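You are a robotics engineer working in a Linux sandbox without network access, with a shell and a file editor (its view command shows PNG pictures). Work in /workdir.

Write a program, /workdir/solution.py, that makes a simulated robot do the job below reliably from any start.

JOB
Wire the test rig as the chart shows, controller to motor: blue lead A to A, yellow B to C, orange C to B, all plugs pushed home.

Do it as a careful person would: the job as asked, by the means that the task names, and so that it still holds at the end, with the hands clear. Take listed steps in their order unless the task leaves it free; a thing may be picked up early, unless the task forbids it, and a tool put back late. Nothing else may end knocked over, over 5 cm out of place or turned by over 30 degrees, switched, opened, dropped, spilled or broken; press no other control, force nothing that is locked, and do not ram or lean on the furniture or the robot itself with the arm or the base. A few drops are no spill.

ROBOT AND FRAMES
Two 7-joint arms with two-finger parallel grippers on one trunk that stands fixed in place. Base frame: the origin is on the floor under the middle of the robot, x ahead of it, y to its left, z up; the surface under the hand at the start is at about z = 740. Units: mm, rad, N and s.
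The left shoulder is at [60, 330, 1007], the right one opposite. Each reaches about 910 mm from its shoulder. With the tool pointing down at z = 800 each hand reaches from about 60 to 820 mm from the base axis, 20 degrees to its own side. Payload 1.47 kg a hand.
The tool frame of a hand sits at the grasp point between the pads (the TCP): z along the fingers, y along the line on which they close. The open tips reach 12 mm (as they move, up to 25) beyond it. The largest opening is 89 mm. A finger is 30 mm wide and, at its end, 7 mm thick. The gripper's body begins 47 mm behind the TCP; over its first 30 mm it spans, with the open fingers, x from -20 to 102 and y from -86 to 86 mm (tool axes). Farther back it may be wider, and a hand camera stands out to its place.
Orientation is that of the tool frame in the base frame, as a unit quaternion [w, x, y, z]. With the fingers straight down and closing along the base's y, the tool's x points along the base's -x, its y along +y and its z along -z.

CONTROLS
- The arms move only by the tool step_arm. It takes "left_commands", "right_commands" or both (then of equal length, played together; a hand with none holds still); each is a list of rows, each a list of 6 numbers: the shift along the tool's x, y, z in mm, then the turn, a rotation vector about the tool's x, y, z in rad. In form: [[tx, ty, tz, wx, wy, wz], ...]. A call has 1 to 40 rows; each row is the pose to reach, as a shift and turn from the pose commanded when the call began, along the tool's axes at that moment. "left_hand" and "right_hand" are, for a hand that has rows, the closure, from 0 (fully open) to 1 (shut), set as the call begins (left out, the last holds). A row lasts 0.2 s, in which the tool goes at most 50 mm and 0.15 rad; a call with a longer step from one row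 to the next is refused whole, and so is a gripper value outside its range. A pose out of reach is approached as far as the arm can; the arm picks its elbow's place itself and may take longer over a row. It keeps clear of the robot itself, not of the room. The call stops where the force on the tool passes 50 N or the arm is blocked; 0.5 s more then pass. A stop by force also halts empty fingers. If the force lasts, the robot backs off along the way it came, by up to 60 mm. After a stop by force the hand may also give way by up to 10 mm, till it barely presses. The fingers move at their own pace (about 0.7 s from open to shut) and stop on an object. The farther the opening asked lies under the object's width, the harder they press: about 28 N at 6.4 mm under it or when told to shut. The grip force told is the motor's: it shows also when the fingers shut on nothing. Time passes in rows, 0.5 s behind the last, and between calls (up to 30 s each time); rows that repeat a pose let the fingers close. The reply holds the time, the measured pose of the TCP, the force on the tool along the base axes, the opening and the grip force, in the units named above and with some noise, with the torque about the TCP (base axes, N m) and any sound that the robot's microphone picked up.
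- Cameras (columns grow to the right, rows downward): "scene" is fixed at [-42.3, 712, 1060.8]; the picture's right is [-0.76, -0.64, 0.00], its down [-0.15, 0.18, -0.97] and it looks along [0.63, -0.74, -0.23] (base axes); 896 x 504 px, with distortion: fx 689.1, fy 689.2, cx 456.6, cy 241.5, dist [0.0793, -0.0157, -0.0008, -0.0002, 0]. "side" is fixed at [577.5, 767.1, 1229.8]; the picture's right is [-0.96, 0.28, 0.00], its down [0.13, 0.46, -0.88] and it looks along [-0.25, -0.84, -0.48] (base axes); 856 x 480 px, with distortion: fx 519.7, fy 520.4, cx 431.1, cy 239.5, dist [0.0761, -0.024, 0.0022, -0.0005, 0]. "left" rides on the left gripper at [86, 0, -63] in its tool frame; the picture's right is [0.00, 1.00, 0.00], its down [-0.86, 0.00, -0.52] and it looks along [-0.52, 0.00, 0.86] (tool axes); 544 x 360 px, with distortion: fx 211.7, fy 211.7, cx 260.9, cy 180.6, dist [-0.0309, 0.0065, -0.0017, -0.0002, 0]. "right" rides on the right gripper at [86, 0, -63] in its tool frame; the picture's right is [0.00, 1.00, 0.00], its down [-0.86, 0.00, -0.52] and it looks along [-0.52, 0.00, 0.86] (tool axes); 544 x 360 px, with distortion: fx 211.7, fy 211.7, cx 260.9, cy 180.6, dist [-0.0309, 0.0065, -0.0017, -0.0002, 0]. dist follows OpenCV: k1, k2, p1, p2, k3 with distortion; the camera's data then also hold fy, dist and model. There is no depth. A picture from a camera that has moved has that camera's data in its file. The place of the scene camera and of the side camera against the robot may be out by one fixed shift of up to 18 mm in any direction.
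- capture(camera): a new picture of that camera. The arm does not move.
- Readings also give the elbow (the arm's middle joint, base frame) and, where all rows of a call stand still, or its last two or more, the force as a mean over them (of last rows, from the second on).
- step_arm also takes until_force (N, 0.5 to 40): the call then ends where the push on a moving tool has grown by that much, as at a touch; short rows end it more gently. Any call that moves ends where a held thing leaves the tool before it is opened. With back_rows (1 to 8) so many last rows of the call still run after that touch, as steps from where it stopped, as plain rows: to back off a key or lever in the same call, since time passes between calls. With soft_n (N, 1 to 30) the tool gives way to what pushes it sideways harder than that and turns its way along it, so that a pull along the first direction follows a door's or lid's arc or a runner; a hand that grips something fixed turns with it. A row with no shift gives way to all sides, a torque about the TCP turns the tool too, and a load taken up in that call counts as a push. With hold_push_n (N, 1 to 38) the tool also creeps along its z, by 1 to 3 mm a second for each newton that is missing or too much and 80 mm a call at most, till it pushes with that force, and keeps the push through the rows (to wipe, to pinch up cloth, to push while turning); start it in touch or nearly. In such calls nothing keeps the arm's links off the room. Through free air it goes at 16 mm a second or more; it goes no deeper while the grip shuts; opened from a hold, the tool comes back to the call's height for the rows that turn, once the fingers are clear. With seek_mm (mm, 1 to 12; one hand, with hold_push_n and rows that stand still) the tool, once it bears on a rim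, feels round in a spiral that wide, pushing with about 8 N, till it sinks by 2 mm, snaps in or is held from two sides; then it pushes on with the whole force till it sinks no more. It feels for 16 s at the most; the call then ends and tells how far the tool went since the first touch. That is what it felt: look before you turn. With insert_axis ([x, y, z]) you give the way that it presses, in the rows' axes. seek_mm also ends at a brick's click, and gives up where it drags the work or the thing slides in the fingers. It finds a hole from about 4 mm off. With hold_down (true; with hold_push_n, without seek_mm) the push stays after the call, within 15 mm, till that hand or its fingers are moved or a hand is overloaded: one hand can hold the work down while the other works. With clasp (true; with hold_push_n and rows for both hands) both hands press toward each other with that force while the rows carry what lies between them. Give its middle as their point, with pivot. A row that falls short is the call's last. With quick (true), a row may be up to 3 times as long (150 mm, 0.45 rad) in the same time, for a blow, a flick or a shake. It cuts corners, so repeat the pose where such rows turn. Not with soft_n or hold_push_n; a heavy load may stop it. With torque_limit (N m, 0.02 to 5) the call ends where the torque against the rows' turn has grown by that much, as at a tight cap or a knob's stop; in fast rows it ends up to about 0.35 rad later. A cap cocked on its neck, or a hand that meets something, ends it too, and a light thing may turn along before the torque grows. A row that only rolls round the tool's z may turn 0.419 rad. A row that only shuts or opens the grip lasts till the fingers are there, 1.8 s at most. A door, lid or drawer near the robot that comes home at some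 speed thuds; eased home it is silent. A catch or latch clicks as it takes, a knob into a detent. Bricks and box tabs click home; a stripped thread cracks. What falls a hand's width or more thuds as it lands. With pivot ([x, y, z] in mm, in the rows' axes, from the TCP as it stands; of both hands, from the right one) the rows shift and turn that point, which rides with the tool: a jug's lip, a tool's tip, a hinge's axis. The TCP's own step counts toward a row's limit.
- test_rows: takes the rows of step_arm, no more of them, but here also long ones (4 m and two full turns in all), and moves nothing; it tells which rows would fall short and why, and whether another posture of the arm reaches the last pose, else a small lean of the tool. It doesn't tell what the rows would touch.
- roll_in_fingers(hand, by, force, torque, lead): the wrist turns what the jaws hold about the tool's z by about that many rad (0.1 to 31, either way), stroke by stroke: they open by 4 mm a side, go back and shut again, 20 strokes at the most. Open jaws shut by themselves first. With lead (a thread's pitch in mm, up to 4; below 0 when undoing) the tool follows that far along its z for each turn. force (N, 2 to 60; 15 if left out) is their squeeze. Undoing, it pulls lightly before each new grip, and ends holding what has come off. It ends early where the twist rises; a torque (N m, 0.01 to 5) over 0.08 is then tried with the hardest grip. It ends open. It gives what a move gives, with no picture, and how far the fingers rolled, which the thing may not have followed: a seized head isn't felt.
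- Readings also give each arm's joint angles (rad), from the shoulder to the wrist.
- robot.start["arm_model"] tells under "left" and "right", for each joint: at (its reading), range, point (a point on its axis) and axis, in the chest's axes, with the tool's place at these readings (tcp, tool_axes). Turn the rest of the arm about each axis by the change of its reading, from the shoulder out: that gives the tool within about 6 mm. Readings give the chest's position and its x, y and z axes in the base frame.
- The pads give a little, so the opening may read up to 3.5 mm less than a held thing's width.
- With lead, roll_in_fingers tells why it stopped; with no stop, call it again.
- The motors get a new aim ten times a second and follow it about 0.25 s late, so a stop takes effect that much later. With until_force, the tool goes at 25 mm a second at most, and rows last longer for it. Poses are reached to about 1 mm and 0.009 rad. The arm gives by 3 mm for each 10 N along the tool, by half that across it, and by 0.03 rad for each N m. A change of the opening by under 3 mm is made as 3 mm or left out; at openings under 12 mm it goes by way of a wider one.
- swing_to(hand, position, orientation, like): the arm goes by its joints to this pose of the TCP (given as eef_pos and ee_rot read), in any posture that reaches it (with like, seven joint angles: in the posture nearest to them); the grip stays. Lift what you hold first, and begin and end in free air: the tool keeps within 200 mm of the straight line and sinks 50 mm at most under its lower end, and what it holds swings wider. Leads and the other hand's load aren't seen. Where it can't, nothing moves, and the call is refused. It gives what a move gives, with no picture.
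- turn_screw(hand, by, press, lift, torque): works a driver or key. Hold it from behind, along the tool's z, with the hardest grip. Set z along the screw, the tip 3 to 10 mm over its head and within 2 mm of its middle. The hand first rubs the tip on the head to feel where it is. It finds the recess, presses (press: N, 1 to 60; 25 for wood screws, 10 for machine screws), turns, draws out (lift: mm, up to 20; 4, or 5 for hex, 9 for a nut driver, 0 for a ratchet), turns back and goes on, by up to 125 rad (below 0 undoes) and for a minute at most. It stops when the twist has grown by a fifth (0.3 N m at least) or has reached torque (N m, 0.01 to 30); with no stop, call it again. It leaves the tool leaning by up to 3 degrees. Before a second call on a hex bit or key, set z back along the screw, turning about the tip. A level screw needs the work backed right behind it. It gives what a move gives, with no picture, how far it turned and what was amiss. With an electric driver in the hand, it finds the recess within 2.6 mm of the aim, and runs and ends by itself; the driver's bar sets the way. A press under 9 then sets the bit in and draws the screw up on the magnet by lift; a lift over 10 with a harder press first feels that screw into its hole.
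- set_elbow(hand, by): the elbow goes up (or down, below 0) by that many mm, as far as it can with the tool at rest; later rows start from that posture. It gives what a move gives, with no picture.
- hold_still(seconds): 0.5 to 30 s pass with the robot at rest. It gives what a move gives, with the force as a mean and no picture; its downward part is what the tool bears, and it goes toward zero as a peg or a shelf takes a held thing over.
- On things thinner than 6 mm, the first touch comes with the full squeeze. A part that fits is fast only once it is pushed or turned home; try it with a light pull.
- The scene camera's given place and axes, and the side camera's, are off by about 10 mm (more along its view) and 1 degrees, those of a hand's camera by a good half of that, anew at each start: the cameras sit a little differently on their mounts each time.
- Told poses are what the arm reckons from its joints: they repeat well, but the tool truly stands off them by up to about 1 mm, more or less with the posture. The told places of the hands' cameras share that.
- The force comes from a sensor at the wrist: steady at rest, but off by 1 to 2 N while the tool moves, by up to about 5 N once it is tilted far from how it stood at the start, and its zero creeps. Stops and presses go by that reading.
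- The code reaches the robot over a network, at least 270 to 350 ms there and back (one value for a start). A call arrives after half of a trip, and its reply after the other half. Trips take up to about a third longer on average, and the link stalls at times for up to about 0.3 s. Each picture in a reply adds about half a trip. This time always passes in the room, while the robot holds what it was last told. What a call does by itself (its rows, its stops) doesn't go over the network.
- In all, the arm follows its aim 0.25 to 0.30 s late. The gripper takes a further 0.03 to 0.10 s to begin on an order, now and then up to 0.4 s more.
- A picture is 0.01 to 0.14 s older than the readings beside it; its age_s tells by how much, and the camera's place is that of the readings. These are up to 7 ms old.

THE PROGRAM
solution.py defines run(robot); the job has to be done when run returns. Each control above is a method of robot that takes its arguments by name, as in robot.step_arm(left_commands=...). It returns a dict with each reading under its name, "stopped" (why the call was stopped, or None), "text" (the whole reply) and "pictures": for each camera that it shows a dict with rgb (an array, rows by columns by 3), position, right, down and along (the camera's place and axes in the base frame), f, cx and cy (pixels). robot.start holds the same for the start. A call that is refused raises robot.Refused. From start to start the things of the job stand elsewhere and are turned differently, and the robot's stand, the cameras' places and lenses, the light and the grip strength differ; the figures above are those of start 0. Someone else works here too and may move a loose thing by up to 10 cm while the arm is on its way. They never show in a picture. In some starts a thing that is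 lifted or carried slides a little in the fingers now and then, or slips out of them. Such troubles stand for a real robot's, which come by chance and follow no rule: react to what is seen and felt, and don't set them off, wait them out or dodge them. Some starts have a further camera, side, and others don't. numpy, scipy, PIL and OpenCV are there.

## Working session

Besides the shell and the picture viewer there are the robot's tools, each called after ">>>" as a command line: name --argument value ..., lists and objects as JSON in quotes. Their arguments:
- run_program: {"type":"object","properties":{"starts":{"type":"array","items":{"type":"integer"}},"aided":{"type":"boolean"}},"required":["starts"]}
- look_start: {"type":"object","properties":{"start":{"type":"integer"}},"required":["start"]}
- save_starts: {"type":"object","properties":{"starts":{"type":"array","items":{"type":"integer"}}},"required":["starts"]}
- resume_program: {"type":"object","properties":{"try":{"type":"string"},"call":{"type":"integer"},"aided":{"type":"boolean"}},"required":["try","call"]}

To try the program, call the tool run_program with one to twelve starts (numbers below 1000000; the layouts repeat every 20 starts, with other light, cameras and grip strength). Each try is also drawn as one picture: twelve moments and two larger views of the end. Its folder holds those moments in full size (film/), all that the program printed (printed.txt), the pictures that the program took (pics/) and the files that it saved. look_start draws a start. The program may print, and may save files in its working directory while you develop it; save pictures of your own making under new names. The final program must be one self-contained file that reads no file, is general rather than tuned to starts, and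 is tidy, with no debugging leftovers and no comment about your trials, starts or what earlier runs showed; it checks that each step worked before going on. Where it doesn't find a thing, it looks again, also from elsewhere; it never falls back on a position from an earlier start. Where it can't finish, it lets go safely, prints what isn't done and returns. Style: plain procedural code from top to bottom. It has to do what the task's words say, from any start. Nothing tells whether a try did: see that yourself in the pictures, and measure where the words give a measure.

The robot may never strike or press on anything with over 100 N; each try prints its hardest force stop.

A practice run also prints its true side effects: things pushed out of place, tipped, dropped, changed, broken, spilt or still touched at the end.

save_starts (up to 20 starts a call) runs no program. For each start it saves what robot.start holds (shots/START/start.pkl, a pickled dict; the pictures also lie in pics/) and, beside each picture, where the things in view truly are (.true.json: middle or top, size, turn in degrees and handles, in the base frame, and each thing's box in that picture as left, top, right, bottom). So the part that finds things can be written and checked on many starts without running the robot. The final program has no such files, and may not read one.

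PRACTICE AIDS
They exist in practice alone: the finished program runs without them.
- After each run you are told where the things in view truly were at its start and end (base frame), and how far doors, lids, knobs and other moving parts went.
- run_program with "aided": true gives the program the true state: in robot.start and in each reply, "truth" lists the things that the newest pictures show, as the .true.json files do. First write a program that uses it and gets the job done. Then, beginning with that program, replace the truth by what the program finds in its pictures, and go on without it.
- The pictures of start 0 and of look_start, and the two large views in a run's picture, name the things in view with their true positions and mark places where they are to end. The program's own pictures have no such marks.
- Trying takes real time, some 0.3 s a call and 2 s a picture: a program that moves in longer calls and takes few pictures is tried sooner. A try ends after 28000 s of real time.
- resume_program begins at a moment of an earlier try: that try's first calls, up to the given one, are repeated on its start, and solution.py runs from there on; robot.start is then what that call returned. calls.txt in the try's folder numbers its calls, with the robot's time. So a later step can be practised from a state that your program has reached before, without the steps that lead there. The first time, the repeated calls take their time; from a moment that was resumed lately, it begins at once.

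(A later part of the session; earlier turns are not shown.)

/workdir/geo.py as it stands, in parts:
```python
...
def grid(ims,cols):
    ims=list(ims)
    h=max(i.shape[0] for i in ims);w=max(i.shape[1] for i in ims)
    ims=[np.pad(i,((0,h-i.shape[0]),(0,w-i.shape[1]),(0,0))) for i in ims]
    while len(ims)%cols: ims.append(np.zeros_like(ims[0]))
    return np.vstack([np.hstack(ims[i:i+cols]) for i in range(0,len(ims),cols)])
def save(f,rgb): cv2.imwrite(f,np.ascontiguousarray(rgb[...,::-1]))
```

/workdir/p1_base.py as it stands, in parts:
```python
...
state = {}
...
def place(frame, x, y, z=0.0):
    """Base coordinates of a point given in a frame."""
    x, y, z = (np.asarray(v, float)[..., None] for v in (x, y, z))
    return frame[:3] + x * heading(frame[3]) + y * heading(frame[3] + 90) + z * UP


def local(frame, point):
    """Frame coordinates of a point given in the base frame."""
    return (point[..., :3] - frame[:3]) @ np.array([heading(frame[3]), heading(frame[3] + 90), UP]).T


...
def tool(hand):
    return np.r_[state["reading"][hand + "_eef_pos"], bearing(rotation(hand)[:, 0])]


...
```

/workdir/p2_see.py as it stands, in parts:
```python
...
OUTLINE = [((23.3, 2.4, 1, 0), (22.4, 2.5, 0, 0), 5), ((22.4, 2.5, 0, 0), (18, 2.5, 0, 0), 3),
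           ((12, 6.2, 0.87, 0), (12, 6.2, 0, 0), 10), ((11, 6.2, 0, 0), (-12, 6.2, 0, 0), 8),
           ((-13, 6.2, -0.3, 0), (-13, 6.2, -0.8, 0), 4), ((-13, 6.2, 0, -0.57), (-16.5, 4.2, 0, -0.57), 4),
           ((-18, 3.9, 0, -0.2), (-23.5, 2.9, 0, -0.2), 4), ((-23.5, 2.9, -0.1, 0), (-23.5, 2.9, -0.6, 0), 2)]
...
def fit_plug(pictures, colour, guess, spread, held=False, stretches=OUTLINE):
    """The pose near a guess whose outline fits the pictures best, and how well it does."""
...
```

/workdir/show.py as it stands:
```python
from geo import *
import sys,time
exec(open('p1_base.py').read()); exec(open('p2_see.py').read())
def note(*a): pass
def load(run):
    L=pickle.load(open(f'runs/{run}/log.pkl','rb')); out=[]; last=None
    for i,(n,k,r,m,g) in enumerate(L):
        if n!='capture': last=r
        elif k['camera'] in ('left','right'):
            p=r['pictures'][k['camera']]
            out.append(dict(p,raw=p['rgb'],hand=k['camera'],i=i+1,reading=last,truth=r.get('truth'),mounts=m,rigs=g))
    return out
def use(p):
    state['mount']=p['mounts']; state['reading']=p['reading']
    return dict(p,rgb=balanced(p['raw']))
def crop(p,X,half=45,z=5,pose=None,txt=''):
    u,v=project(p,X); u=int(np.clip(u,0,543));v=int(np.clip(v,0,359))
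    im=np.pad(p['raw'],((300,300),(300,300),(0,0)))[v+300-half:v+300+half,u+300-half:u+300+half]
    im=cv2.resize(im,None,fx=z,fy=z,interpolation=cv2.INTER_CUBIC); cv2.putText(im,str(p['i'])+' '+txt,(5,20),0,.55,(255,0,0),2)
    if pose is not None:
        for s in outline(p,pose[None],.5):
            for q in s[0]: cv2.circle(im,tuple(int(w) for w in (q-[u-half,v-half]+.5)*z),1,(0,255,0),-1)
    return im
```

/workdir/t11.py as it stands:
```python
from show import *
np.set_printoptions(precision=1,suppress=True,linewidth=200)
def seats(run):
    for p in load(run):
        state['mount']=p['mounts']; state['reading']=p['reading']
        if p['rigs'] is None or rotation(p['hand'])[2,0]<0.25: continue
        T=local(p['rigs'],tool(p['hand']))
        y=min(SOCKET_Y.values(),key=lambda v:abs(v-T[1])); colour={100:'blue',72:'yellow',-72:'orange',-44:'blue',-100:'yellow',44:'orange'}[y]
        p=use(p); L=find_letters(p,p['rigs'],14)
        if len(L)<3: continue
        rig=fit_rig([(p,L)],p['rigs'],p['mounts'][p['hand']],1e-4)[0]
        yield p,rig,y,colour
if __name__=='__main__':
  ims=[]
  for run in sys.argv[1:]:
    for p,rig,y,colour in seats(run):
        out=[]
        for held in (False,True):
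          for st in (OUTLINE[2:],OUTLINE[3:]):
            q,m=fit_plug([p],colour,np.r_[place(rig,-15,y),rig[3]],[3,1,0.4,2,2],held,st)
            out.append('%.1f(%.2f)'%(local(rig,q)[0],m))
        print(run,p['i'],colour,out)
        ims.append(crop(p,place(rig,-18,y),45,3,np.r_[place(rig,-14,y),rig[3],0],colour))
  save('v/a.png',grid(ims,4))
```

```bash
cd /workdir; grep -v -E "free|stopped in row" runs/009_start10/notes.txt | cut -c1-150 | sed -n 1,125p | awk '/push/ && !/SNAP/ {n++; if (n%2) next} {print}'
```

```text
   0.0 search 0.78 [577. -49. 776.   0.]
  12.0 search 0.87 [568. -60. 776.   0.]
  32.2 cal right [6, 6, 6, 6, 5, 5] [570.93 -56.53 776.     1.39] [-1.89 -1.84 -4.47  0.08 -0.47 -0.54] 0.12
  41.2 search 0.84 [568.08 -62.6  784.     1.39]
  61.2 cal left [6, 6, 6, 6, 5, 5] [570.11 -55.91 776.01   1.36] [-3.97 -8.25  1.33 -0.48 -0.61  0.06] 0.14
  64.4 == blue controller A left
  72.0 table blue at [ 87.14 291.49 -22.97] yaw 24.82 pitch 4.4 match 0.83 | TRUE off [ 0.81  0.08 -0.04] 0.82 0
  77.5 touch [-7.11  0.07 19.36] 
  90.4 hand left [  4.78  -0.16 -22.05] pitch 0.38 match 0.7 gap 12.0 | TRUE [  7.2   -0.17 -19.4 ] 2
  95.3 reach 2.43
  96.5 hand left [  6.95  -0.06 -20.02] pitch 2.59 match 0.68 gap 12.0 | TRUE [  7.2   -0.17 -19.4 ] 2
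 100.8    push [-0.1  0.1 -0.3] F [-2.1  1.  -1.1] M [-0.03  0.02 -0.  ] ypr [-0.2 -3.   0.2] 
 103.6    push [ 3.1 -0.1 -0.4] F [-6.   1.   1.1] M [ 0.   -0.    0.01] ypr [ 0.2 -2.8  0.4] 
 106.4    push [ 4.4  0.2 -0.3] F [-11.1   2.2   1.6] M [-0.01 -0.03  0.01] ypr [ 0.1 -2.7  0.1] 
 109.2    push [ 5.4  0.1 -0.2] F [-15.6   2.6   2.6] M [-0.03 -0.04  0.01] ypr [ 0.  -2.6  0.5] 
   [57 step_arm t=110.6] ['heard: snap']
 110.6    push [ 8.1  0.1 -0.1] F [-12.6  -0.2  -0.5] M [-0.02 -0.05 -0.  ] ypr [ 0.2 -2.3  0.8] SNAP
 112.0    push [ 9.2 -0.1 -0.3] F [-14.9   1.4   0.7] M [-0.03 -0.07 -0.01] ypr [ 0.3 -2.4  0.6] SNAP
 113.4    push [ 9.2 -0.2 -0.3] F [-18.8   2.6   2.4] M [-0.05  0.06  0.  ] ypr [-0.2 -1.8  0.8] SNAP
 114.8    push [11.1  0.7 -0.3] F [-20.6   3.3   3.4] M [-0.01  0.05 -0.16] ypr [ 0.1 -1.8  1.1] SNAP
 116.2    push [11.1  0.8 -0.1] F [-2.4 -3.4 -6.3] M [-0.01  0.07  0.04] ypr [-0.3 -1.6  1.4] SNAP
 117.5    push [10.9  0.6 -0.4] F [-2.  -2.6 -4.7] M [-0.02 -0.01  0.05] ypr [-0.7 -2.   1.5] SNAP
 118.9    push [10.8  0.6 -0.6] F [-0.4 -2.8 -4.2] M [-0.01 -0.04 -0.02] ypr [-0.1 -2.6  1.3] SNAP
 120.3    push [10.8  0.6 -0.5] F [-1.6 -2.4 -2.9] M [-0.01 -0.01  0.  ] ypr [-0.4 -2.2  1.2] SNAP
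 121.7    push [10.8  0.5 -0.5] F [-2.3 -1.1 -0.8] M [-0.03 -0.01  0.  ] ypr [-0.2 -2.1  1.2] SNAP
 127.3 rig 4 [1.26 0.55 0.08] -0.43 0.05
 127.3 seat controller A [ 0.99  0.24 -0.09] match 0.84
 130.1 == blue motor A left
 138.1 table blue at [-76.14 219.98 -24.17] yaw 48.49 pitch 7.38 match 0.84 | TRUE off [ 1.03 -0.03  1.06] -0.53 1
 143.3 touch [-6.95 -0.54 20.26] 
 157.0 hand left [  5.86  -0.5  -21.38] pitch 0.23 match 0.74 gap 12.4 | TRUE [  7.8   -0.12 -19.3 ] 0
 162.1 reach 1.97
 163.3 hand left [  7.6   -0.41 -19.75] pitch 1.7 match 0.72 gap 12.4 | TRUE [  7.8   -0.12 -19.3 ] 0
 167.6    push [0.1 0.4 0.1] F [-2.6 -0.7  0.7] M [ 0.   -0.01 -0.01] ypr [-0.  -1.9 -0.2] 
 170.4    push [ 2.7  0.1 -0. ] F [-6.3  1.5  2.3] M [-0.01  0.   -0.01] ypr [-0.  -1.7 -0.2] 
 173.2    push [4.2 0.2 0.1] F [-12.    2.4   2.8] M [ 0.02 -0.03  0.  ] ypr [-0.4 -2.1 -0.2] 
 176.0    push [ 4.9  0.1 -0. ] F [-15.5   2.7   2.7] M [-0.02 -0.   -0.01] ypr [-0.  -1.9 -0.2] 
 178.8    push [ 5.9  0.  -0. ] F [-20.    3.3   3. ] M [-0.01 -0.    0.01] ypr [-0.3 -1.7  0.2] 
   [100 step_arm t=180.2] ['heard: snap']
 180.2    push [ 8.4 -0.   0. ] F [-16.5  -0.2   0.2] M [0.   0.02 0.  ] ypr [ 0.1 -1.5  0.2] SNAP
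 181.6    push [9.8 0.  0.1] F [-17.6   0.9   0.9] M [-0.03 -0.01 -0.02] ypr [ 0.1 -1.5  0.2] SNAP
 182.9    push [ 9.9  0.1 -0. ] F [-22.1   2.6   2.1] M [-0.04 -0.08 -0.01] ypr [-0.  -1.9 -0.1] SNAP
 184.3    push [10.1  0.  -0.1] F [-22.8   1.3   1.5] M [0.01 0.03 0.08] ypr [-0.3 -1.7  0.3] SNAP
 185.7    push [10.1  0.3  0.2] F [-6.2 -7.2 -5.8] M [0.01 0.09 0.05] ypr [ 0.1 -0.9  1. ] SNAP
 187.1    push [10.1  0.3  0.4] F [-3.2 -5.4 -5.1] M [-0.    0.02 -0.03] ypr [ 0.4 -1.   0.3] SNAP
 188.7    push [10.   0.3  0.2] F [-2.1 -4.3 -3.4] M [-0.02 -0.02 -0.05] ypr [ 0.3 -1.6  0.2] SNAP
 190.1    push [10.   0.3  0.2] F [-3.7 -2.6 -1.8] M [ 0.02 -0.1  -0.04] ypr [ 0.4 -1.8  0.2] SNAP
 191.5    push [10.   0.2  0.3] F [-1.7 -2.3 -3.6] M [ 0.03 -0.02  0.  ] ypr [ 0.1 -1.4  0.2] SNAP
 203.2 seat motor A [ 1.07  0.24 -0.09] match 0.81
 210.0 == yellow controller B left
 217.7 table yellow at [ 45.45 373.26 -23.23] yaw 25.84 pitch 5.0 match 0.86 | TRUE off [ 0.9  -0.26  0.26] 0.08 0
 223.0 touch [-6.71 -0.88 19.86] 
 233.3 rig 4 [-0.59  0.92 -0.1 ] -0.08 0.06
 236.6 hand left [  7.51  -0.27 -19.66] pitch -0.68 match 0.65 gap 12.0 | TRUE [  8.51   0.76 -19.9 ] 0
 241.9 reach 0.45
 243.1 hand left [  7.95  -0.25 -19.21] pitch -0.42 match 0.66 gap 12.0 | TRUE [  8.51   0.76 -19.9 ] 0
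 247.4    push [ 0.6 -0.1  0.5] F [-1.8  1.   1.2] M [0.   0.01 0.01] ypr [ 0.1  0.5 -0.2] 
 250.2    push [3.4 0.2 0.6] F [-4.9  2.   2.6] M [-0.03 -0.    0.01] ypr [ 0.1  0.3 -0.3] 
 253.0    push [4.8 0.2 0.5] F [-9.   1.7  2.4] M [0.   0.   0.02] ypr [-0.   0.3 -0.3] 
 255.8    push [8.  0.1 0.5] F [-9.4  0.7  0.9] M [-0.01 -0.01  0.01] ypr [0.2 0.1 0.3] 
   [145 step_arm t=257.2] ['heard: snap']
 257.2    push [9.6 0.2 0.6] F [-10.4   1.    1.3] M [ 0.02  0.   -0.02] ypr [ 0.6  0.2 -0.3] SNAP
 258.6    push [9.7 0.1 0.6] F [-13.1   1.3   1.3] M [ 0.02  0.05 -0.01] ypr [ 0.2  0.2 -0.2] SNAP
 260.0    push [9.8 0.2 0.7] F [-15.5   1.5   2.1] M [ 0.01  0.01 -0.02] ypr [ 0.2  0.1 -0.2] SNAP
 261.4    push [9.8 0.  0.5] F [-19.5   2.6   4.2] M [-0.    0.05  0.06] ypr [-0.2 -0.3 -0.6] SNAP
 262.8    push [9.7 0.2 0.6] F [-4.  -3.9 -5.3] M [-0.01  0.02 -0.02] ypr [0.3 0.2 0.1] SNAP
 264.2    push [9.7 0.3 0.7] F [-2.3 -2.8 -3.8] M [ 0.02 -0.01 -0.03] ypr [ 0.6  0.1 -0.5] SNAP
 265.6    push [9.7 0.3 0.7] F [-1.3 -2.5 -2.6] M [ 0.06 -0.01 -0.  ] ypr [ 0.4 -0.2 -0.3] SNAP
 267.0    push [9.7 0.3 0.7] F [-1.4 -2.4 -2.7] M [ 0.04 -0.02 -0.01] ypr [ 0.4 -0.2 -0.3] SNAP
 268.4    push [9.7 0.3 0.6] F [-0.1 -2.8 -3.1] M [ 0.04 -0.03  0.02] ypr [ 0.2  0.2 -1. ] SNAP
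 274.4 seat controller B [-1.09  0.28  0.17] match 0.76
 281.7 == yellow motor C right
 290.3 table yellow at [-97.73 196.05 -28.81] yaw 58.52 pitch 0.35 match 0.8 | TRUE off [ 0.85  0.77 -1.42] 0.45 0
 296.3 touch [-6.1   0.16 17.68] 
 310.8 hand right [  3.16  -1.1  -22.47] pitch 12.02 match 0.61 gap 12.0 | TRUE [  6.39  -0.63 -19.1 ] 16
 315.4 reach 3.55
 316.6 hand right [  5.98  -1.19 -19.71] pitch 14.09 match 0.57 gap 12.0 | TRUE [  6.39  -0.63 -19.1 ] 16
 324.4 hand right [  2.94  -0.55 -22.27] pitch 12.28 match 0.62 gap 12.0 | TRUE [  5.51   0.29 -18.4 ] 16
 329.0 reach 4.08
 330.2 hand right [  6.23  -0.53 -18.97] pitch 14.62 match 0.57 gap 12.0 | TRUE [  5.51   0.29 -18.4 ] 16
 330.2 REGRASP
 334.7 spot -46.0 -100.0 0.0
 342.9 laid 22.8
 348.2 == yellow motor C right
 356.8 table yellow at [-63.36 -13.81 -26.94] yaw -26.73 pitch -10.12 match 0.75 | TRUE off [-1.13  0.5  -1.16] -7.36 -7
 362.8 touch [-7.7   0.56 15.94] HANGING
 369.7 RIG LOST 0
 372.0 search 0.55 None
 374.8 search 0.55 None
 378.1 search 0.55 None
 382.0 search 0.55 None
 385.5 search 0.55 None
 385.5 REGRASP
 388.1 spot -54.0 -70.0 0.01
 393.0 laid 83.0
 399.3 == yellow motor C right
 408.4 table yellow at [-76.06  15.86  -0.78] yaw 4.51 pitch 38.02 match 0.43 | TRUE off [10.66  1.49  0.68] -0.61 -1
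 418.4 table yellow at [-65.6   16.91   2.67] yaw 3.68 pitch 10.13 match 0.51 | TRUE off [ 0.13  1.27 -2.78] 0.23 -1
 427.9 table yellow at [-66.65  17.03  -0.18] yaw 4.22 pitch 5.74 match 0.53 | TRUE off [1.18 1.07 0.08] -0.31 -1
 437.7 table yellow at [-66.07  17.32   0.73] yaw 4.44 pitch 5.72 match 0.53 | TRUE off [ 0.58  0.82 -0.83] -0.53 -1
 437.7 MISSED
 444.0 == yellow motor C right
 453.0 table yellow at [-65.3   17.27   1.25] yaw 3.8 pitch 6.1 match 0.49 | TRUE off [-0.19  0.92 -1.35] 0.11 -1
 462.6 table yellow at [-66.66  17.19  -0.54] yaw 5.13 pitch 3.56 match 0.53 | TRUE off [1.19 0.89 0.44] -1.22 -1
 472.3 table yellow at [-65.79  17.22   1.92] yaw 4.9 pitch 8.79 match 0.5 | TRUE off [ 0.31  0.94 -2.02] -0.99 -1
 481.6 table yellow at [-66.27  17.27   1.52] yaw 4.64 pitch 8.85 match 0.53 | TRUE off [ 0.78  0.86 -1.62] -0.74 -1
 481.6 MISSED
 487.6 == yellow motor C right
 496.8 table yellow at [-65.33  17.18   1.45] yaw 4.37 pitch 6.71 match 0.49 | TRUE off [-0.15  1.02 -1.55] -0.46 -1
 506.3 table yellow at [-66.53  16.97  -0.37] yaw 4.14 pitch 4.19 match 0.54 | TRUE off [1.06 1.14 0.27] -0.23 -1
 516.0 table yellow at [-65.97  17.13   1.77] yaw 4.3 pitch 8.44 match 0.52 | TRUE off [ 0.49  1.02 -1.87] -0.39 -1
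 525.8 table yellow at [-72.79  17.28   4.07] yaw 6.5 pitch 34.86 match 0.5 | TRUE off [ 7.29  0.07 -4.17] -2.59 -1
```

View /workdir/runs/009_start10/film.png

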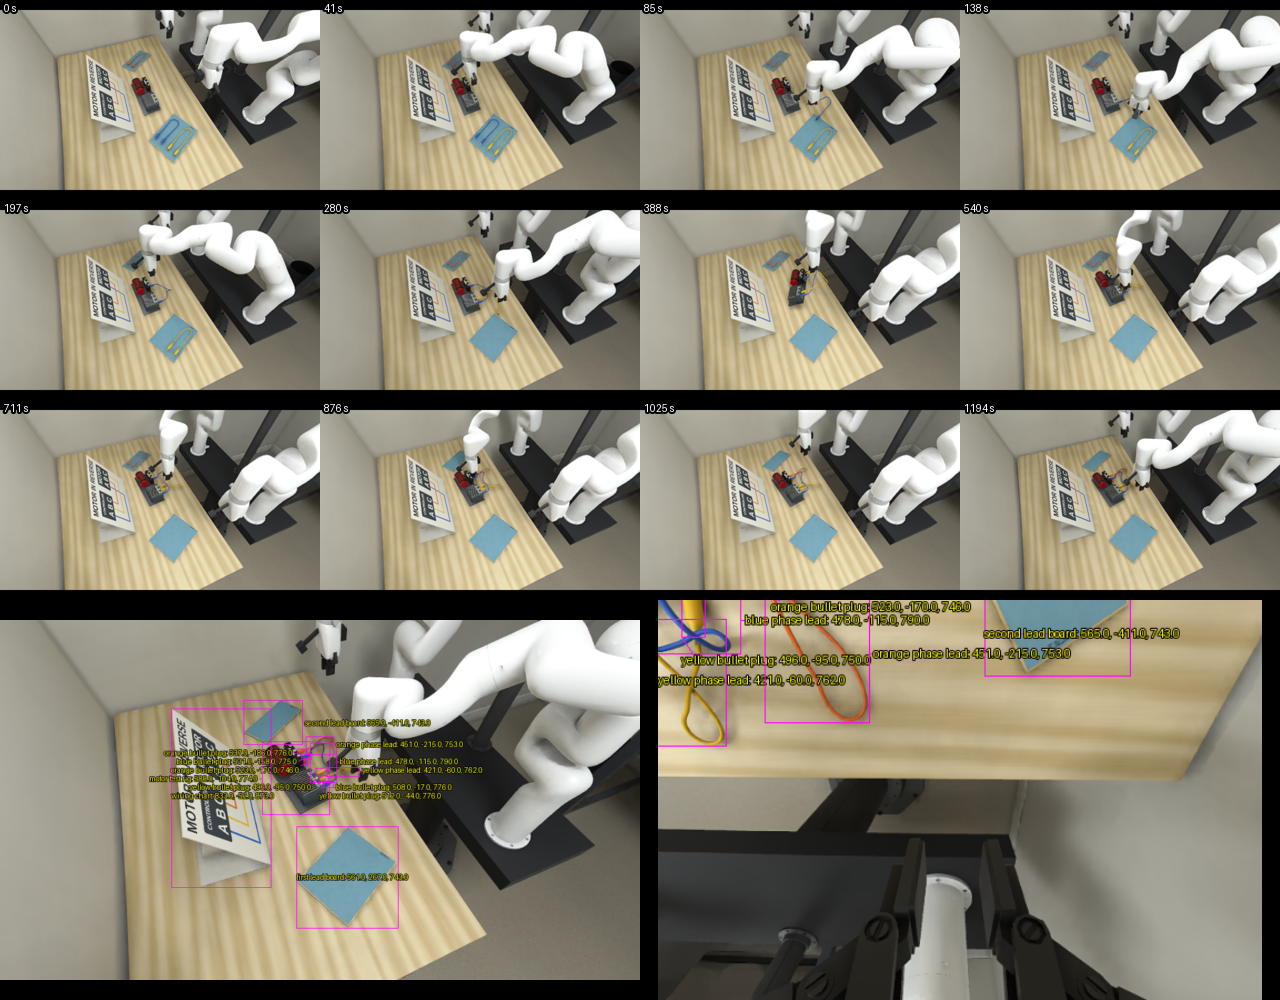

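```bash
cd /workdir; cat > t12.py <<'E'
from show import *
run,a,b=sys.argv[1],float(sys.argv[2]),float(sys.argv[3]); n=int(sys.argv[4]) if len(sys.argv)>4 else 12
ims=[]
for p in load(run):
    t=p['reading']['time_s']
    if a<=t<=b:
        im=p['raw'].copy(); cv2.putText(im,'%d t=%.0f %s'%(p['i'],t,p['hand']),(5,350),0,.6,(255,0,0),2); ims.append(im)
save('v/a.png',grid(ims[:n],3))
E
python t12.py 009_start10 300 410; python - <<'E'
from t8 import *
np.set_printoptions(precision=1,suppress=True,linewidth=200)
L=pickle.load(open('runs/009_start10/log.pkl','rb'))
for i,(n,k,r,m,g) in enumerate(L):
    if n!='capture' and 330<r['time_s']<395:
        state['reading']=r; T=tool('right'); print(i+1,r['time_s'],local(g,T),'%.0f'%T[3],r['right_ft_force'],r['right_finger_gap'],r['stopped'])
E
```

```text
187 330.2 [-35.6 -99.4  30. ] 1 [-0.4, 0.6, 0.1] 12.0 None
188 332.1 [-55.  -99.7  30.6] 1 [-0.2, 0.5, 0.3] 12.0 None
189 333.5 [-55.5 -98.9  64.9] 1 [-0.1, 0.2, 0.3] 12.0 None
190 334.7 [-55.3 -99.1  64.6] 1 [-0.2, 0.4, 0.2] 12.0 None
192 336.3 [ -53.1 -100.2   65.3] 1 [-0.2, 0.4, 0.4] 12.0 None
193 339.3 [ -53.3 -100.2   14.2] 1 [-0.1, 0.4, 0.4] 12.0 None
194 342.9 [ -52.7 -100.1   -7.2] 1 [-0.4, 0.3, 1.4] 12.0 stopped in row 14 (right hand): the force on the tool changed by as much as was asked; the commanded pose now lies on the row's line, as far along as the tool got
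195 345.1 [ -52.7 -100.1   -7. ] 1 [-0.3, 0.4, 1.0] 26.0 None
196 346.9 [-53.2 -99.9  64.4] 1 [-0.1, 0.4, 0.1] 26.0 None
197 348.2 [ -72.8 -100.   130.2] 1 [-0.3, 0.4, -0.1] 28.8 None
199 351.4 [-123.6   22.6   69.8] -30 [-0.2, 0.2, 0.3] 28.8 None
201 356.8 [-68.8 -11.1  36.1] -27 [-0.3, 0.3, 0.6] 28.8 None
203 360.2 [-68.8 -10.7   1.4] -26 [0.4, -0.3, 3.1] 29.2 None
204 362.8 [-70.   -9.8 -11. ] -26 [-0.5, -0.1, 1.2] 29.2 None
205 364.1 [-70.5 -10.   -7.9] -26 [-1.5, 0.6, -0.3] 29.2 None
206 365.9 [-69.4 -10.4  -7.7] -25 [-0.6, -0.1, 0.5] 12.0 None
207 367.7 [-70.5 -13.2  60. ] -25 [2.8, -2.5, -10.1] 12.0 None
208 369.7 [-59.9 -96.5  66.5] 1 [1.4, 2.1, -8.9] 12.0 None
210 372.0 [-50.9  -2.4 149.4] 1 [-0.4, -2.2, -9.2] 12.0 None
212 374.8 [ 10.7   1.2 155.6] 1 [-2.5, -2.2, -0.8] 12.0 None
214 378.1 [-50.3 120.8 150. ] 1 [1.8, 0.3, -11.6] 12.0 None
216 382.0 [ -50.6 -119.1  149.7] 1 [0.2, 2.8, -11.5] 12.0 None
218 385.5 [-139.5   -1.3  149.4] 1 [-0.8, 0.2, -10.0] 12.0 None
220 388.1 [-139.4   -1.2  148.7] 1 [-0.5, 0.2, -10.0] 12.0 None
222 390.9 [-64.7 -71.4  64.8] 1 [-9.3, -2.3, -6.4] 12.0 None
223 393.0 [-58.4 -69.7  53. ] 1 [-5.3, -1.1, -1.4] 12.0 stopped in row 2 (right hand): the force on the tool changed by as much as was asked; the commanded pose now lies on the row's line, as far along as the tool got
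```

View /workdir/v/a.png

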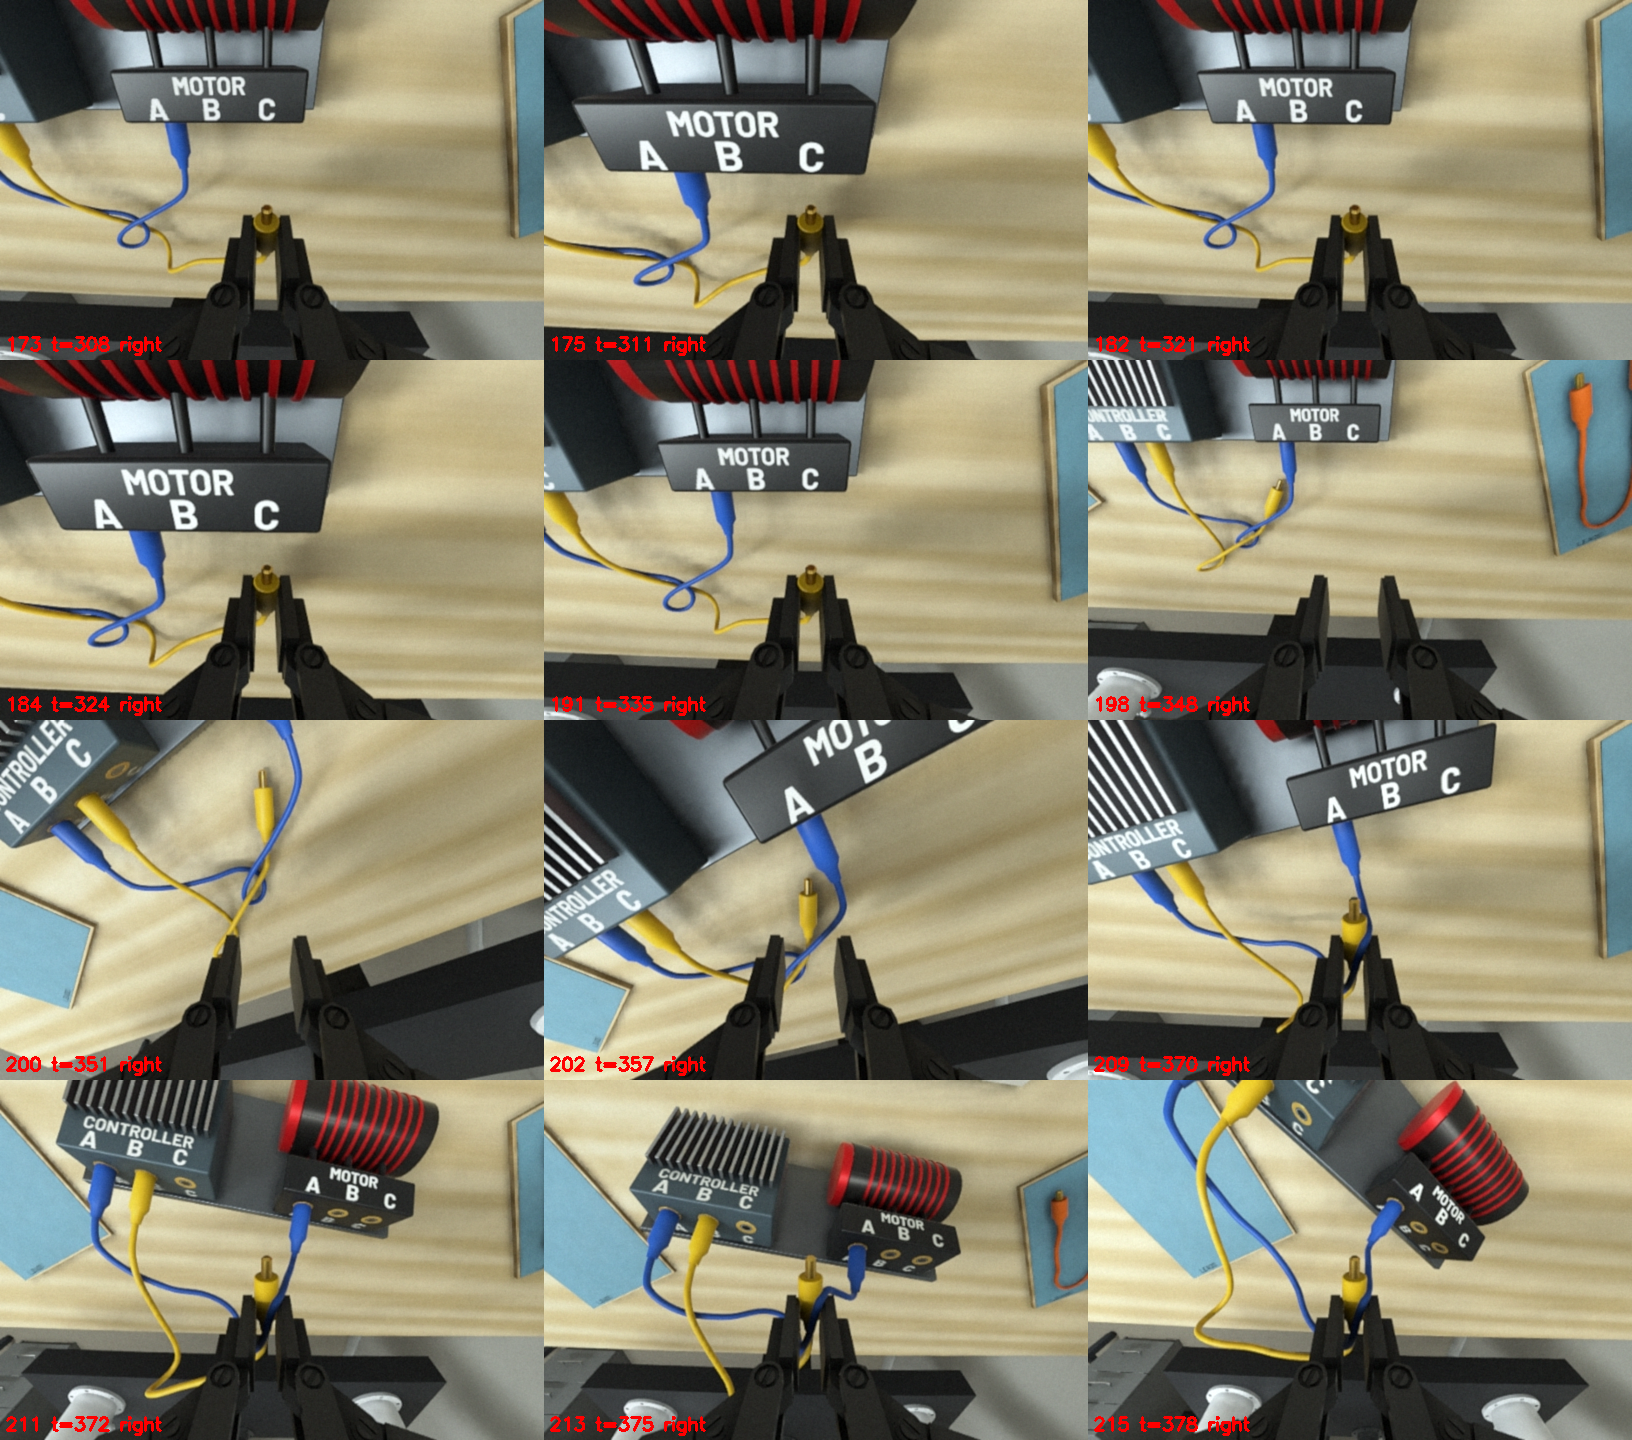

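```bash
cd /workdir; grep -v -E "free|stopped in row" runs/009_start3/notes.txt | cut -c1-130 | awk '$1+0>383 && $1+0<520' ; echo; grep -E "rig |==|seat" runs/009_start3/notes.txt | cut -c1-100
```

```text
 388.2 table orange at [  66.87 -239.11  -23.31] yaw 12.55 pitch 3.39 match 0.82 | TRUE off [ 0.51 -0.58  0.24] 0.69 0
 393.9 touch [-6.51 -0.5  19.34] 
 407.3 hand right [  5.73   1.09 -21.22] pitch -1.76 match 0.59 gap 12.0 | TRUE [  7.8    0.09 -19.5 ] 0
 412.5 reach 1.17
 413.8 hand right [  6.75   1.09 -20.16] pitch -0.33 match 0.59 gap 12.0 | TRUE [  7.8    0.09 -19.5 ] 0
 416.9    push [-2.1  0.2  0.1] F [-0.4 -0.1  0.1] M [ 0.02 -0.06  0.  ] ypr [ 0.3  0.7 -0. ] 
 418.4    push [ 0.1  0.1 -0.4] F [-2.7 -1.4  0.9] M [ 0.04 -0.06 -0.01] ypr [ 0.   0.5 -0.1] 
 419.9    push [ 1.   0.2 -0.5] F [-4.5 -0.4  0.1] M [ 0.04 -0.06 -0.02] ypr [ 0.   0.5 -0.3] 
 421.4    push [ 2.2  0.3 -0.4] F [-8.7 -0.1  1.1] M [-0.03 -0.12 -0.03] ypr [-0.1  1.3 -0.2] 
 422.9    push [ 3.6  0.2 -0.3] F [-8.9 -0.1  1.2] M [-0.   -0.11 -0.02] ypr [ 0.   1.6 -0.4] 
 424.4    push [ 3.8  0.3 -0.3] F [-11.8  -0.4   1.2] M [-0.01 -0.07 -0.02] ypr [-0.1  1.9 -0.3] 
 425.9    push [ 4.3  0.1 -0.5] F [-14.2   0.3   2.5] M [-0.04 -0.03 -0.03] ypr [-0.9  2.6 -0.2] 
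 427.4    push [ 4.7  0.  -0.3] F [-17.5  -1.    3.3] M [ 0.   -0.03 -0.03] ypr [-0.4  1.9 -0. ] 
 428.9    push [ 7.7 -0.7 -0.5] F [-14.4  -0.4  -0.1] M [ 0.   -0.03 -0.  ] ypr [-0.5  2.7 -0. ] 
 430.4    push [10.7 -1.3 -0.7] F [-13.3  -0.5  -0.7] M [-0.04  0.04 -0.02] ypr [-0.8  3.1 -0.1] 
 431.9    push [10.8 -1.3 -0.7] F [-16.3  -1.3   1.4] M [-0.03 -0.02 -0.01] ypr [-0.9  2.7 -0. ] 
 433.4    push [12.6 -1.7 -1.1] F [-16.6  -2.2   1.3] M [0.05 0.02 0.03] ypr [-1.   2.8  0.2] 
 434.8    push [15.4 -2.4 -0.9] F [-13.6  -2.2  -1.2] M [0.01 0.01 0.06] ypr [-0.8  2.9 -0. ] 
 436.3    push [15.3 -2.4 -0.9] F [-4.2  1.1 -6.5] M [ 0.02  0.01 -0.  ] ypr [-0.5  3.  -0. ] 
 437.8    push [15.3 -2.5 -0.8] F [-2.6  0.5 -4.9] M [-0.01  0.1   0.01] ypr [-0.4  3.2 -0.3] 
 439.3    push [15.3 -2.4 -0.9] F [-2.4 -0.9 -4.7] M [ 0.03 -0.01  0.04] ypr [-0.3  2.5 -0.1] 
 440.8    push [15.3 -2.4 -0.9] F [-1.1 -0.3 -3.3] M [ 0.01 -0.03  0.02] ypr [-0.3  2.3 -0.1] 
 442.3    push [15.3 -2.4 -0.9] F [ 1.1 -2.3 -3.4] M [0.03 0.03 0.04] ypr [-0.4  2.5 -0.4] 
 448.4 rig 5 [ 6.13 -2.79  0.02] 2.7 0.08
 448.4 seat motor B [-5.39  1.36  0.17] match 0.73
 448.4 AGAIN 5.39
 457.9    push [ 3.6 -0.7  0. ] F [-4.3 -2.7  2.4] M [ 0.04  0.01 -0.02] ypr [-0.1 -0.2 -0. ] 
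 459.4    push [ 3.5 -0.7 -0.1] F [-8.9 -2.   4.1] M [ 0.    0.01 -0.02] ypr [-0.  -0.5 -0.5] 
 460.9    push [ 3.5 -0.7  0. ] F [-12.7  -2.    4.1] M [ 0.   -0.06 -0.02] ypr [ 0.2 -0.2 -0.6] 
 462.4    push [ 3.6 -0.8 -0. ] F [-15.4  -1.2   3.6] M [-0.   -0.01 -0.02] ypr [-0.3 -0.1 -0.2] 
 463.9    push [ 3.6 -0.9  0. ] F [-17.1  -0.8   2.9] M [ 0.02 -0.01  0.  ] ypr [-0.5  0.  -0.5] 
 465.4    push [ 7.1 -1.8 -0.2] F [-14.7  -1.1   1.5] M [0.01 0.02 0.  ] ypr [-0.5  0.  -0.5] 
 466.9    push [ 9.3 -2.3 -0.1] F [-13.8  -1.5  -0.1] M [ 0.02 -0.02 -0.  ] ypr [-0.3  0.2 -0.7] 
 468.4    push [ 9.3 -2.3 -0.2] F [-18.   -2.3   1.9] M [ 0.   -0.03  0.01] ypr [-0.4  0.1 -0.8] 
 470.0    push [13.2 -3.3  0.1] F [-14.2  -2.3   0.3] M [0.01 0.06 0.07] ypr [-0.5  0.3 -0.6] 
 471.5    push [13.2 -3.3  0.2] F [-3.4  1.  -5.4] M [ 0.02 -0.02  0.  ] ypr [-0.3  0.7 -1. ] 
 473.0    push [13.1 -3.3  0.2] F [-3.5  0.4 -5.5] M [ 0.02 -0.01 -0.  ] ypr [-0.2  0.5 -1.1] 
 474.5    push [13.1 -3.3  0.2] F [ 0.3  0.4 -6.2] M [0.03 0.02 0.01] ypr [-0.   0.4 -0.7] 
 476.9    push [13.1 -3.2  0.2] F [-0.7 -2.4 -1.4] M [0.04 0.07 0.05] ypr [-0.2  0.2 -1.3] 
 483.6 rig 5 [ 6.03 -2.03 -0.03] 2.56 0.09
 483.6 seat motor B [-5.46  1.36  0.14] match 0.73
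 483.6 AGAIN 5.46
 493.1    push [ 4.  -1.1  0.5] F [-3.8 -2.9  3. ] M [-0.03  0.03 -0.02] ypr [-0.1 -0.4  0.2] 
 494.6    push [ 3.9 -1.1  0.4] F [-6.6 -1.2  3.4] M [-0.04  0.   -0.01] ypr [ 0.  -0.2  0.2] 
 496.1    push [ 3.9 -1.1  0.4] F [-9.5 -1.3  3.6] M [ 0.02  0.06 -0.02] ypr [ 0.2 -0.5  0.2] 
 497.6    push [ 4.  -1.2  0.4] F [-14.   -1.2   5.5] M [-0.01  0.02 -0.01] ypr [-0.1 -0.8  0.3] 
 499.1    push [ 4.1 -1.2  0.3] F [-16.2  -0.7   3.2] M [-0.    0.06  0.01] ypr [-0.6 -0.9  0.7] 
 500.6    push [ 6.4 -1.6  0.3] F [-14.2  -0.6   1.7] M [ 0.01  0.06 -0.  ] ypr [-0.3 -0.7  0.4] 
 502.0    push [ 7.8 -1.8  0.3] F [-14.2  -1.5   1.1] M [0.01 0.05 0.  ] ypr [-0.5 -1.3 -0.2] 
 503.5    push [ 7.9 -1.8  0.3] F [-16.9  -1.7   2.2] M [ 0.05  0.06 -0.  ] ypr [-0.1 -1.6  0.4] 
 505.1    push [14.3 -3.1  0. ] F [-8.8 -1.5 -2.4] M [0.   0.07 0.07] ypr [-0.2 -1.3  0.1] 
 506.6    push [14.4 -3.1 -0. ] F [-3.2  0.2 -5. ] M [-0.04  0.03  0.03] ypr [ 0.1 -1.7 -0.5] 
 508.1    push [14.3 -3.2  0. ] F [-3.   0.6 -6. ] M [-0.02  0.06  0.05] ypr [-0.2 -1.6  0.3] 
 509.6    push [14.3 -3.1  0. ] F [-3.4 -1.1 -2.8] M [0.04 0.04 0.01] ypr [ 0.4 -2.   0.3] 
 511.1    push [14.3 -3.1  0. ] F [ 2.6  0.9 -4.3] M [-0.02  0.05  0.01] ypr [ 0.4 -2.2 -0.3] 
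 512.6    push [14.  -3.1  0.1] F [-0.6  0.4  0. ] M [-0.06  0.01  0.01] ypr [ 0.5 -2.7  0.5] 
 518.5 rig 5 [ 6.08 -2.15 -0.04] 2.71 0.09
 518.5 seat motor B [-5.37  1.33  0.1 ] match 0.74

  67.2 == blue controller A left
 132.7 seat controller A [ 1.25 -0.16 -0.08] match 0.78
 135.9 == blue motor A left
 212.3 rig 6 [-2.3   1.78 -0.12] 0.02 0.06
 212.3 seat motor A [ 1.45  0.41 -0.18] match 0.73
 219.8 == yellow controller B left
 243.9 rig 4 [ 2.35 -1.89  0.28] -0.04 0.06
 289.5 seat controller B [-0.56  0.32  0.16] match 0.79
 292.5 == yellow motor C left
 367.1 rig 4 [-1.58  1.77  0.31] 0.12 0.06
 367.1 seat motor C [-0.56  0.49  0.11] match 0.79
 380.4 == orange motor B right
 448.4 rig 5 [ 6.13 -2.79  0.02] 2.7 0.08
 448.4 seat motor B [-5.39  1.36  0.17] match 0.73
 483.6 rig 5 [ 6.03 -2.03 -0.03] 2.56 0.09
 483.6 seat motor B [-5.46  1.36  0.14] match 0.73
 518.5 rig 5 [ 6.08 -2.15 -0.04] 2.71 0.09
 518.5 seat motor B [-5.37  1.33  0.1 ] match 0.74
 521.5 == orange controller C right
 591.7 seat controller C [-1.12  0.35  0.11] match 0.72
 594.5 seat motor C [-1.63  1.28  0.17] match 0.74
 596.5 seat motor B [-5.68  1.29  0.12] match 0.79
 631.5 rig 5 [ 6.36 -2.59 -0.05] 2.77 0.09
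 631.5 seat motor B [-4.81  1.52  0.12] match 0.73
 666.2 rig 4 [ 6.89 -2.68 -0.04] 2.93 0.08
 666.2 seat motor B [-4.52  1.41  0.1 ] match 0.68
 668.2 seat motor A [ 1.61  1.12 -0.11] match 0.72
 670.6 seat controller C [-1.73 -0.23  0.11] match 0.74
 672.6 seat controller B [-1.44  0.02  0.15] match 0.7
 680.5 rig 4 [ 2.07 -2.78  0.37] 0.02 0.11
 680.5 seat controller A [ 1.29 -0.62 -0.08] match 0.75
 688.4 seat controller A [ 1.42 -0.61 -0.05] match 0.75
 690.4 seat controller B [-0.9  -0.04  0.18] match 0.76
 692.5 seat controller C [-1.13 -0.25  0.08] match 0.77
 700.8 rig 6 [-1.93  3.   -0.34] -0.03 0.06
 700.8 seat motor A [ 1.46  1.11 -0.19] match 0.71
 702.9 seat motor B [-4.43  1.34  0.07] match 0.73
 740.4 rig 5 [ 4.44 -1.52  0.09] 1.76 0.09
 740.4 seat motor B [-1.7   1.2   0.15] match 0.68
 742.5 seat motor C [-2.13  1.44  0.01] match 0.64
```

```bash
cd /workdir; cat > stats.py <<'E'
import sys,re
for run in sys.argv[1:]:
    print(run); cur=None
    for l in open(f'runs/{run}/notes.txt'):
        m=re.search(r'push \[(.*?)\] F \[(.*?)\]',l)
        if '==' in l or 'AGAIN' in l:
            if cur: print('   ',cur)
            cur=l.strip()[:40].ljust(36)+'|'; sn=False; pk=0; n=0
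        elif m and cur:
            d=float(m.group(1).split()[0]); f=-float(m.group(2).split()[0])
            if 'SNAP' in l:
                if not sn: cur+=' peak %.0f SNAP'%pk; sn=True
                n+=1
                if n<=4: cur+=' %.1f:%.0f'%(d,f)
            else: pk=max(pk,f)
        elif cur and re.search(r'hand (left|right)',l) and 'reach' in prev: cur+=' p%.0f'%float(l.split('pitch')[1].split()[0])+('/'+l.split()[-1] if 'TRUE' in l else '')
        elif cur and ' rig ' in l and len(cur)<150: cur+=' R'+re.sub(r'\s+',' ',l[l.index('['):l.rindex(' ')])
        elif cur and 'seat' in l and 'seat' not in cur: cur+=(' peak %.0f NOSNAP'%pk if not sn else '')+' seat %.1f'%-float(l.split('[')[1].split()[0])
        elif cur and re.search('MISSED|DROPPED|REGRASP|SEEK|LOST|MOVED|LEVEL|SNAG',l): cur+=' '+re.search('MISSED|DROPPED|REGRASP|SEEK|LOST|MOVED|LEVEL|SNAG',l).group(0)
        prev=l
    print('   ',cur)
E
python stats.py 009_start1 009_start3 009_start4
```

```text
009_start1
    67.3 == blue controller A left      | p3/0 peak 12 SNAP 8.7:9 9.2:11 9.2:16 9.3:18 seat -1.6
    135.7 == blue motor A left          | p8/7 peak 18 SNAP 8.2:16 9.7:17 9.7:20 9.8:23 seat -1.4
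    210.8 == yellow controller B left   | p-0/0 peak 12 SNAP 9.8:12 9.8:16 9.9:18 9.8:22 seat 0.9
    282.3 == yellow motor C left        | p2/-1 peak 18 SNAP 9.3:14 9.7:18 11.6:17 13.6:16 R[ 2.6 -1.6 -0.12] 1.05 seat 0.7
    367.6 == orange motor B right       | R[-1.41 2.52 -0.07] 0.17 p-0/0 peak 22 SNAP 10.1:18 10.1:21 11.2:22 13.3:22 R[ 2.24 -1.38 -0.19] 0.93 seat 1.4
    448.2 == orange controller C left   | R[ 1.01 -1.65 0.3 ] -0.17 p6/0 peak 22 SNAP 9.3:17 9.6:22 10.0:25 19.3:10 R[7.51 2.55 0.19] -2.42 seat 1.1
009_start3
    67.2 == blue controller A left      | p1/0 peak 12 SNAP 8.8:9 9.7:11 9.7:15 9.7:19 seat -1.2
    135.9 == blue motor A left          | p1/0 peak 15 SNAP 9.3:14 9.4:18 9.4:21 9.5:23 R[-2.3 1.78 -0.12] 0.02 seat -1.4
    219.8 == yellow controller B left   | R[ 2.35 -1.89 0.28] -0.04 p1/0 peak 15 SNAP 8.9:15 9.6:17 9.7:22 10.4:22 seat 0.6
    292.5 == yellow motor C left        | p6/6 peak 11 SNAP 9.5:9 9.9:11 10.0:15 10.1:17 R[-1.58 1.77 0.31] 0.12 seat 0.6
    380.4 == orange motor B right       | p-0/0 R[ 6.13 -2.79 0.02] 2.7 peak 18 NOSNAP seat 5.4
    448.4 AGAIN 5.39                    | R[ 6.03 -2.03 -0.03] 2.56 peak 18 NOSNAP seat 5.5
    483.6 AGAIN 5.46                    | R[ 6.08 -2.15 -0.04] 2.71 peak 17 NOSNAP seat 5.4
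    521.5 == orange controller C right  | p-2/0 peak 13 SNAP 9.3:10 9.4:13 9.4:16 9.4:19 seat 1.1
    596.5 AGAIN 5.68                    | R[ 6.36 -2.59 -0.05] 2.77 peak 17 NOSNAP seat 4.8
    631.5 AGAIN 4.81                    | R[ 6.89 -2.68 -0.04] 2.93 peak 19 NOSNAP seat 4.5 R[ 2.07 -2.78 0.37] 0.02 R[-1.93 3. -0.34] -0.03
    702.9 AGAIN 4.43                    | peak 18 SNAP 12.3:13 13.8:15 13.8:4 13.8:3 R[ 4.44 -1.52 0.09] 1.76 seat 1.7
009_start4
    65.6 == blue controller A left      | p2/0 peak 13 SNAP 8.4:13 9.5:15 9.4:18 10.9:18 R[1.07 0.6 0.09] -0.37 seat -1.6
    134.7 == blue motor A left          | p2/0 peak 13 SNAP 9.0:10 9.3:12 9.3:16 9.4:19 seat -1.4
    205.9 == yellow controller B left   | p1/0 peak 12 SNAP 9.6:12 9.6:15 9.6:18 9.7:21 seat 0.8
    277.0 == yellow motor C left        | p2/1 peak 9 SNAP 8.6:9 9.7:10 9.7:13 9.7:16 R[-1.01 -0.04 -0.12] -0.1 seat 0.5
    363.2 == orange motor B right       | p0/0 peak 9 SNAP 9.1:9 9.6:11 9.6:15 9.7:18 seat 1.1
    431.9 == orange controller C right  | p-0/1 peak 9 SNAP 8.0:8 9.0:9 9.4:10 9.4:15 R[ 1.99 -0.15 0.15] 0.08 seat 0.9 R[-1.48 -0.04 0.06] -0.08
```

```bash
cd /workdir; cat > t13.py <<'E'
from t11 import *
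for run in sys.argv[1:]:
    res={}
    for p,rig,y,colour in seats(run):
        q,m=fit_plug([p],colour,np.r_[place(rig,-16,y),rig[3]],[3,1,0.4,2,2],True,OUTLINE[3:])
        res.setdefault((colour,y),[]).append('%.1f(%.2f)'%(local(rig,q)[0],m))
    for k,v in res.items(): print(run,k,*v)
E
python t13.py 009_start1 009_start3 009_start4
```

```text
009_start1 ('blue', 100) -13.8(0.76) -13.7(0.74)
009_start1 ('blue', -44) -14.0(0.75) -13.9(0.73)
009_start1 ('yellow', 72) -14.5(0.55) -14.8(0.51)
009_start1 ('yellow', -100) -14.8(0.61) -14.6(0.53)
009_start1 ('orange', -72) -15.5(0.57) -14.7(0.57)
009_start1 ('orange', 44) -14.9(0.56) -14.7(0.64)
009_start3 ('blue', 100) -13.8(0.83) -13.9(0.78) -13.8(0.80)
009_start3 ('blue', -44) -13.7(0.76) -14.0(0.72) -13.8(0.75)
009_start3 ('yellow', 72) -14.3(0.55) -15.3(0.43) -14.7(0.50)
009_start3 ('yellow', -100) -14.4(0.61) -14.2(0.42) -14.4(0.38)
009_start3 ('orange', -72) -18.9(0.59) -18.7(0.55) -18.2(0.55) -18.2(0.58) -18.1(0.57) -17.8(0.52) -17.8(0.58) -14.6(0.47)
009_start3 ('orange', 44) -14.5(0.52) -14.5(0.51) -14.8(0.55)
009_start4 ('blue', 100) -13.5(0.79) -13.5(0.79)
009_start4 ('blue', -44) -13.5(0.80) -13.7(0.78)
009_start4 ('yellow', 72) -14.0(0.59) -13.7(0.58)
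009_start4 ('yellow', -100) -14.1(0.63) -14.2(0.54)
009_start4 ('orange', -72) -14.2(0.59) -14.2(0.59)
009_start4 ('orange', 44) -14.1(0.68) -14.0(0.69)
```

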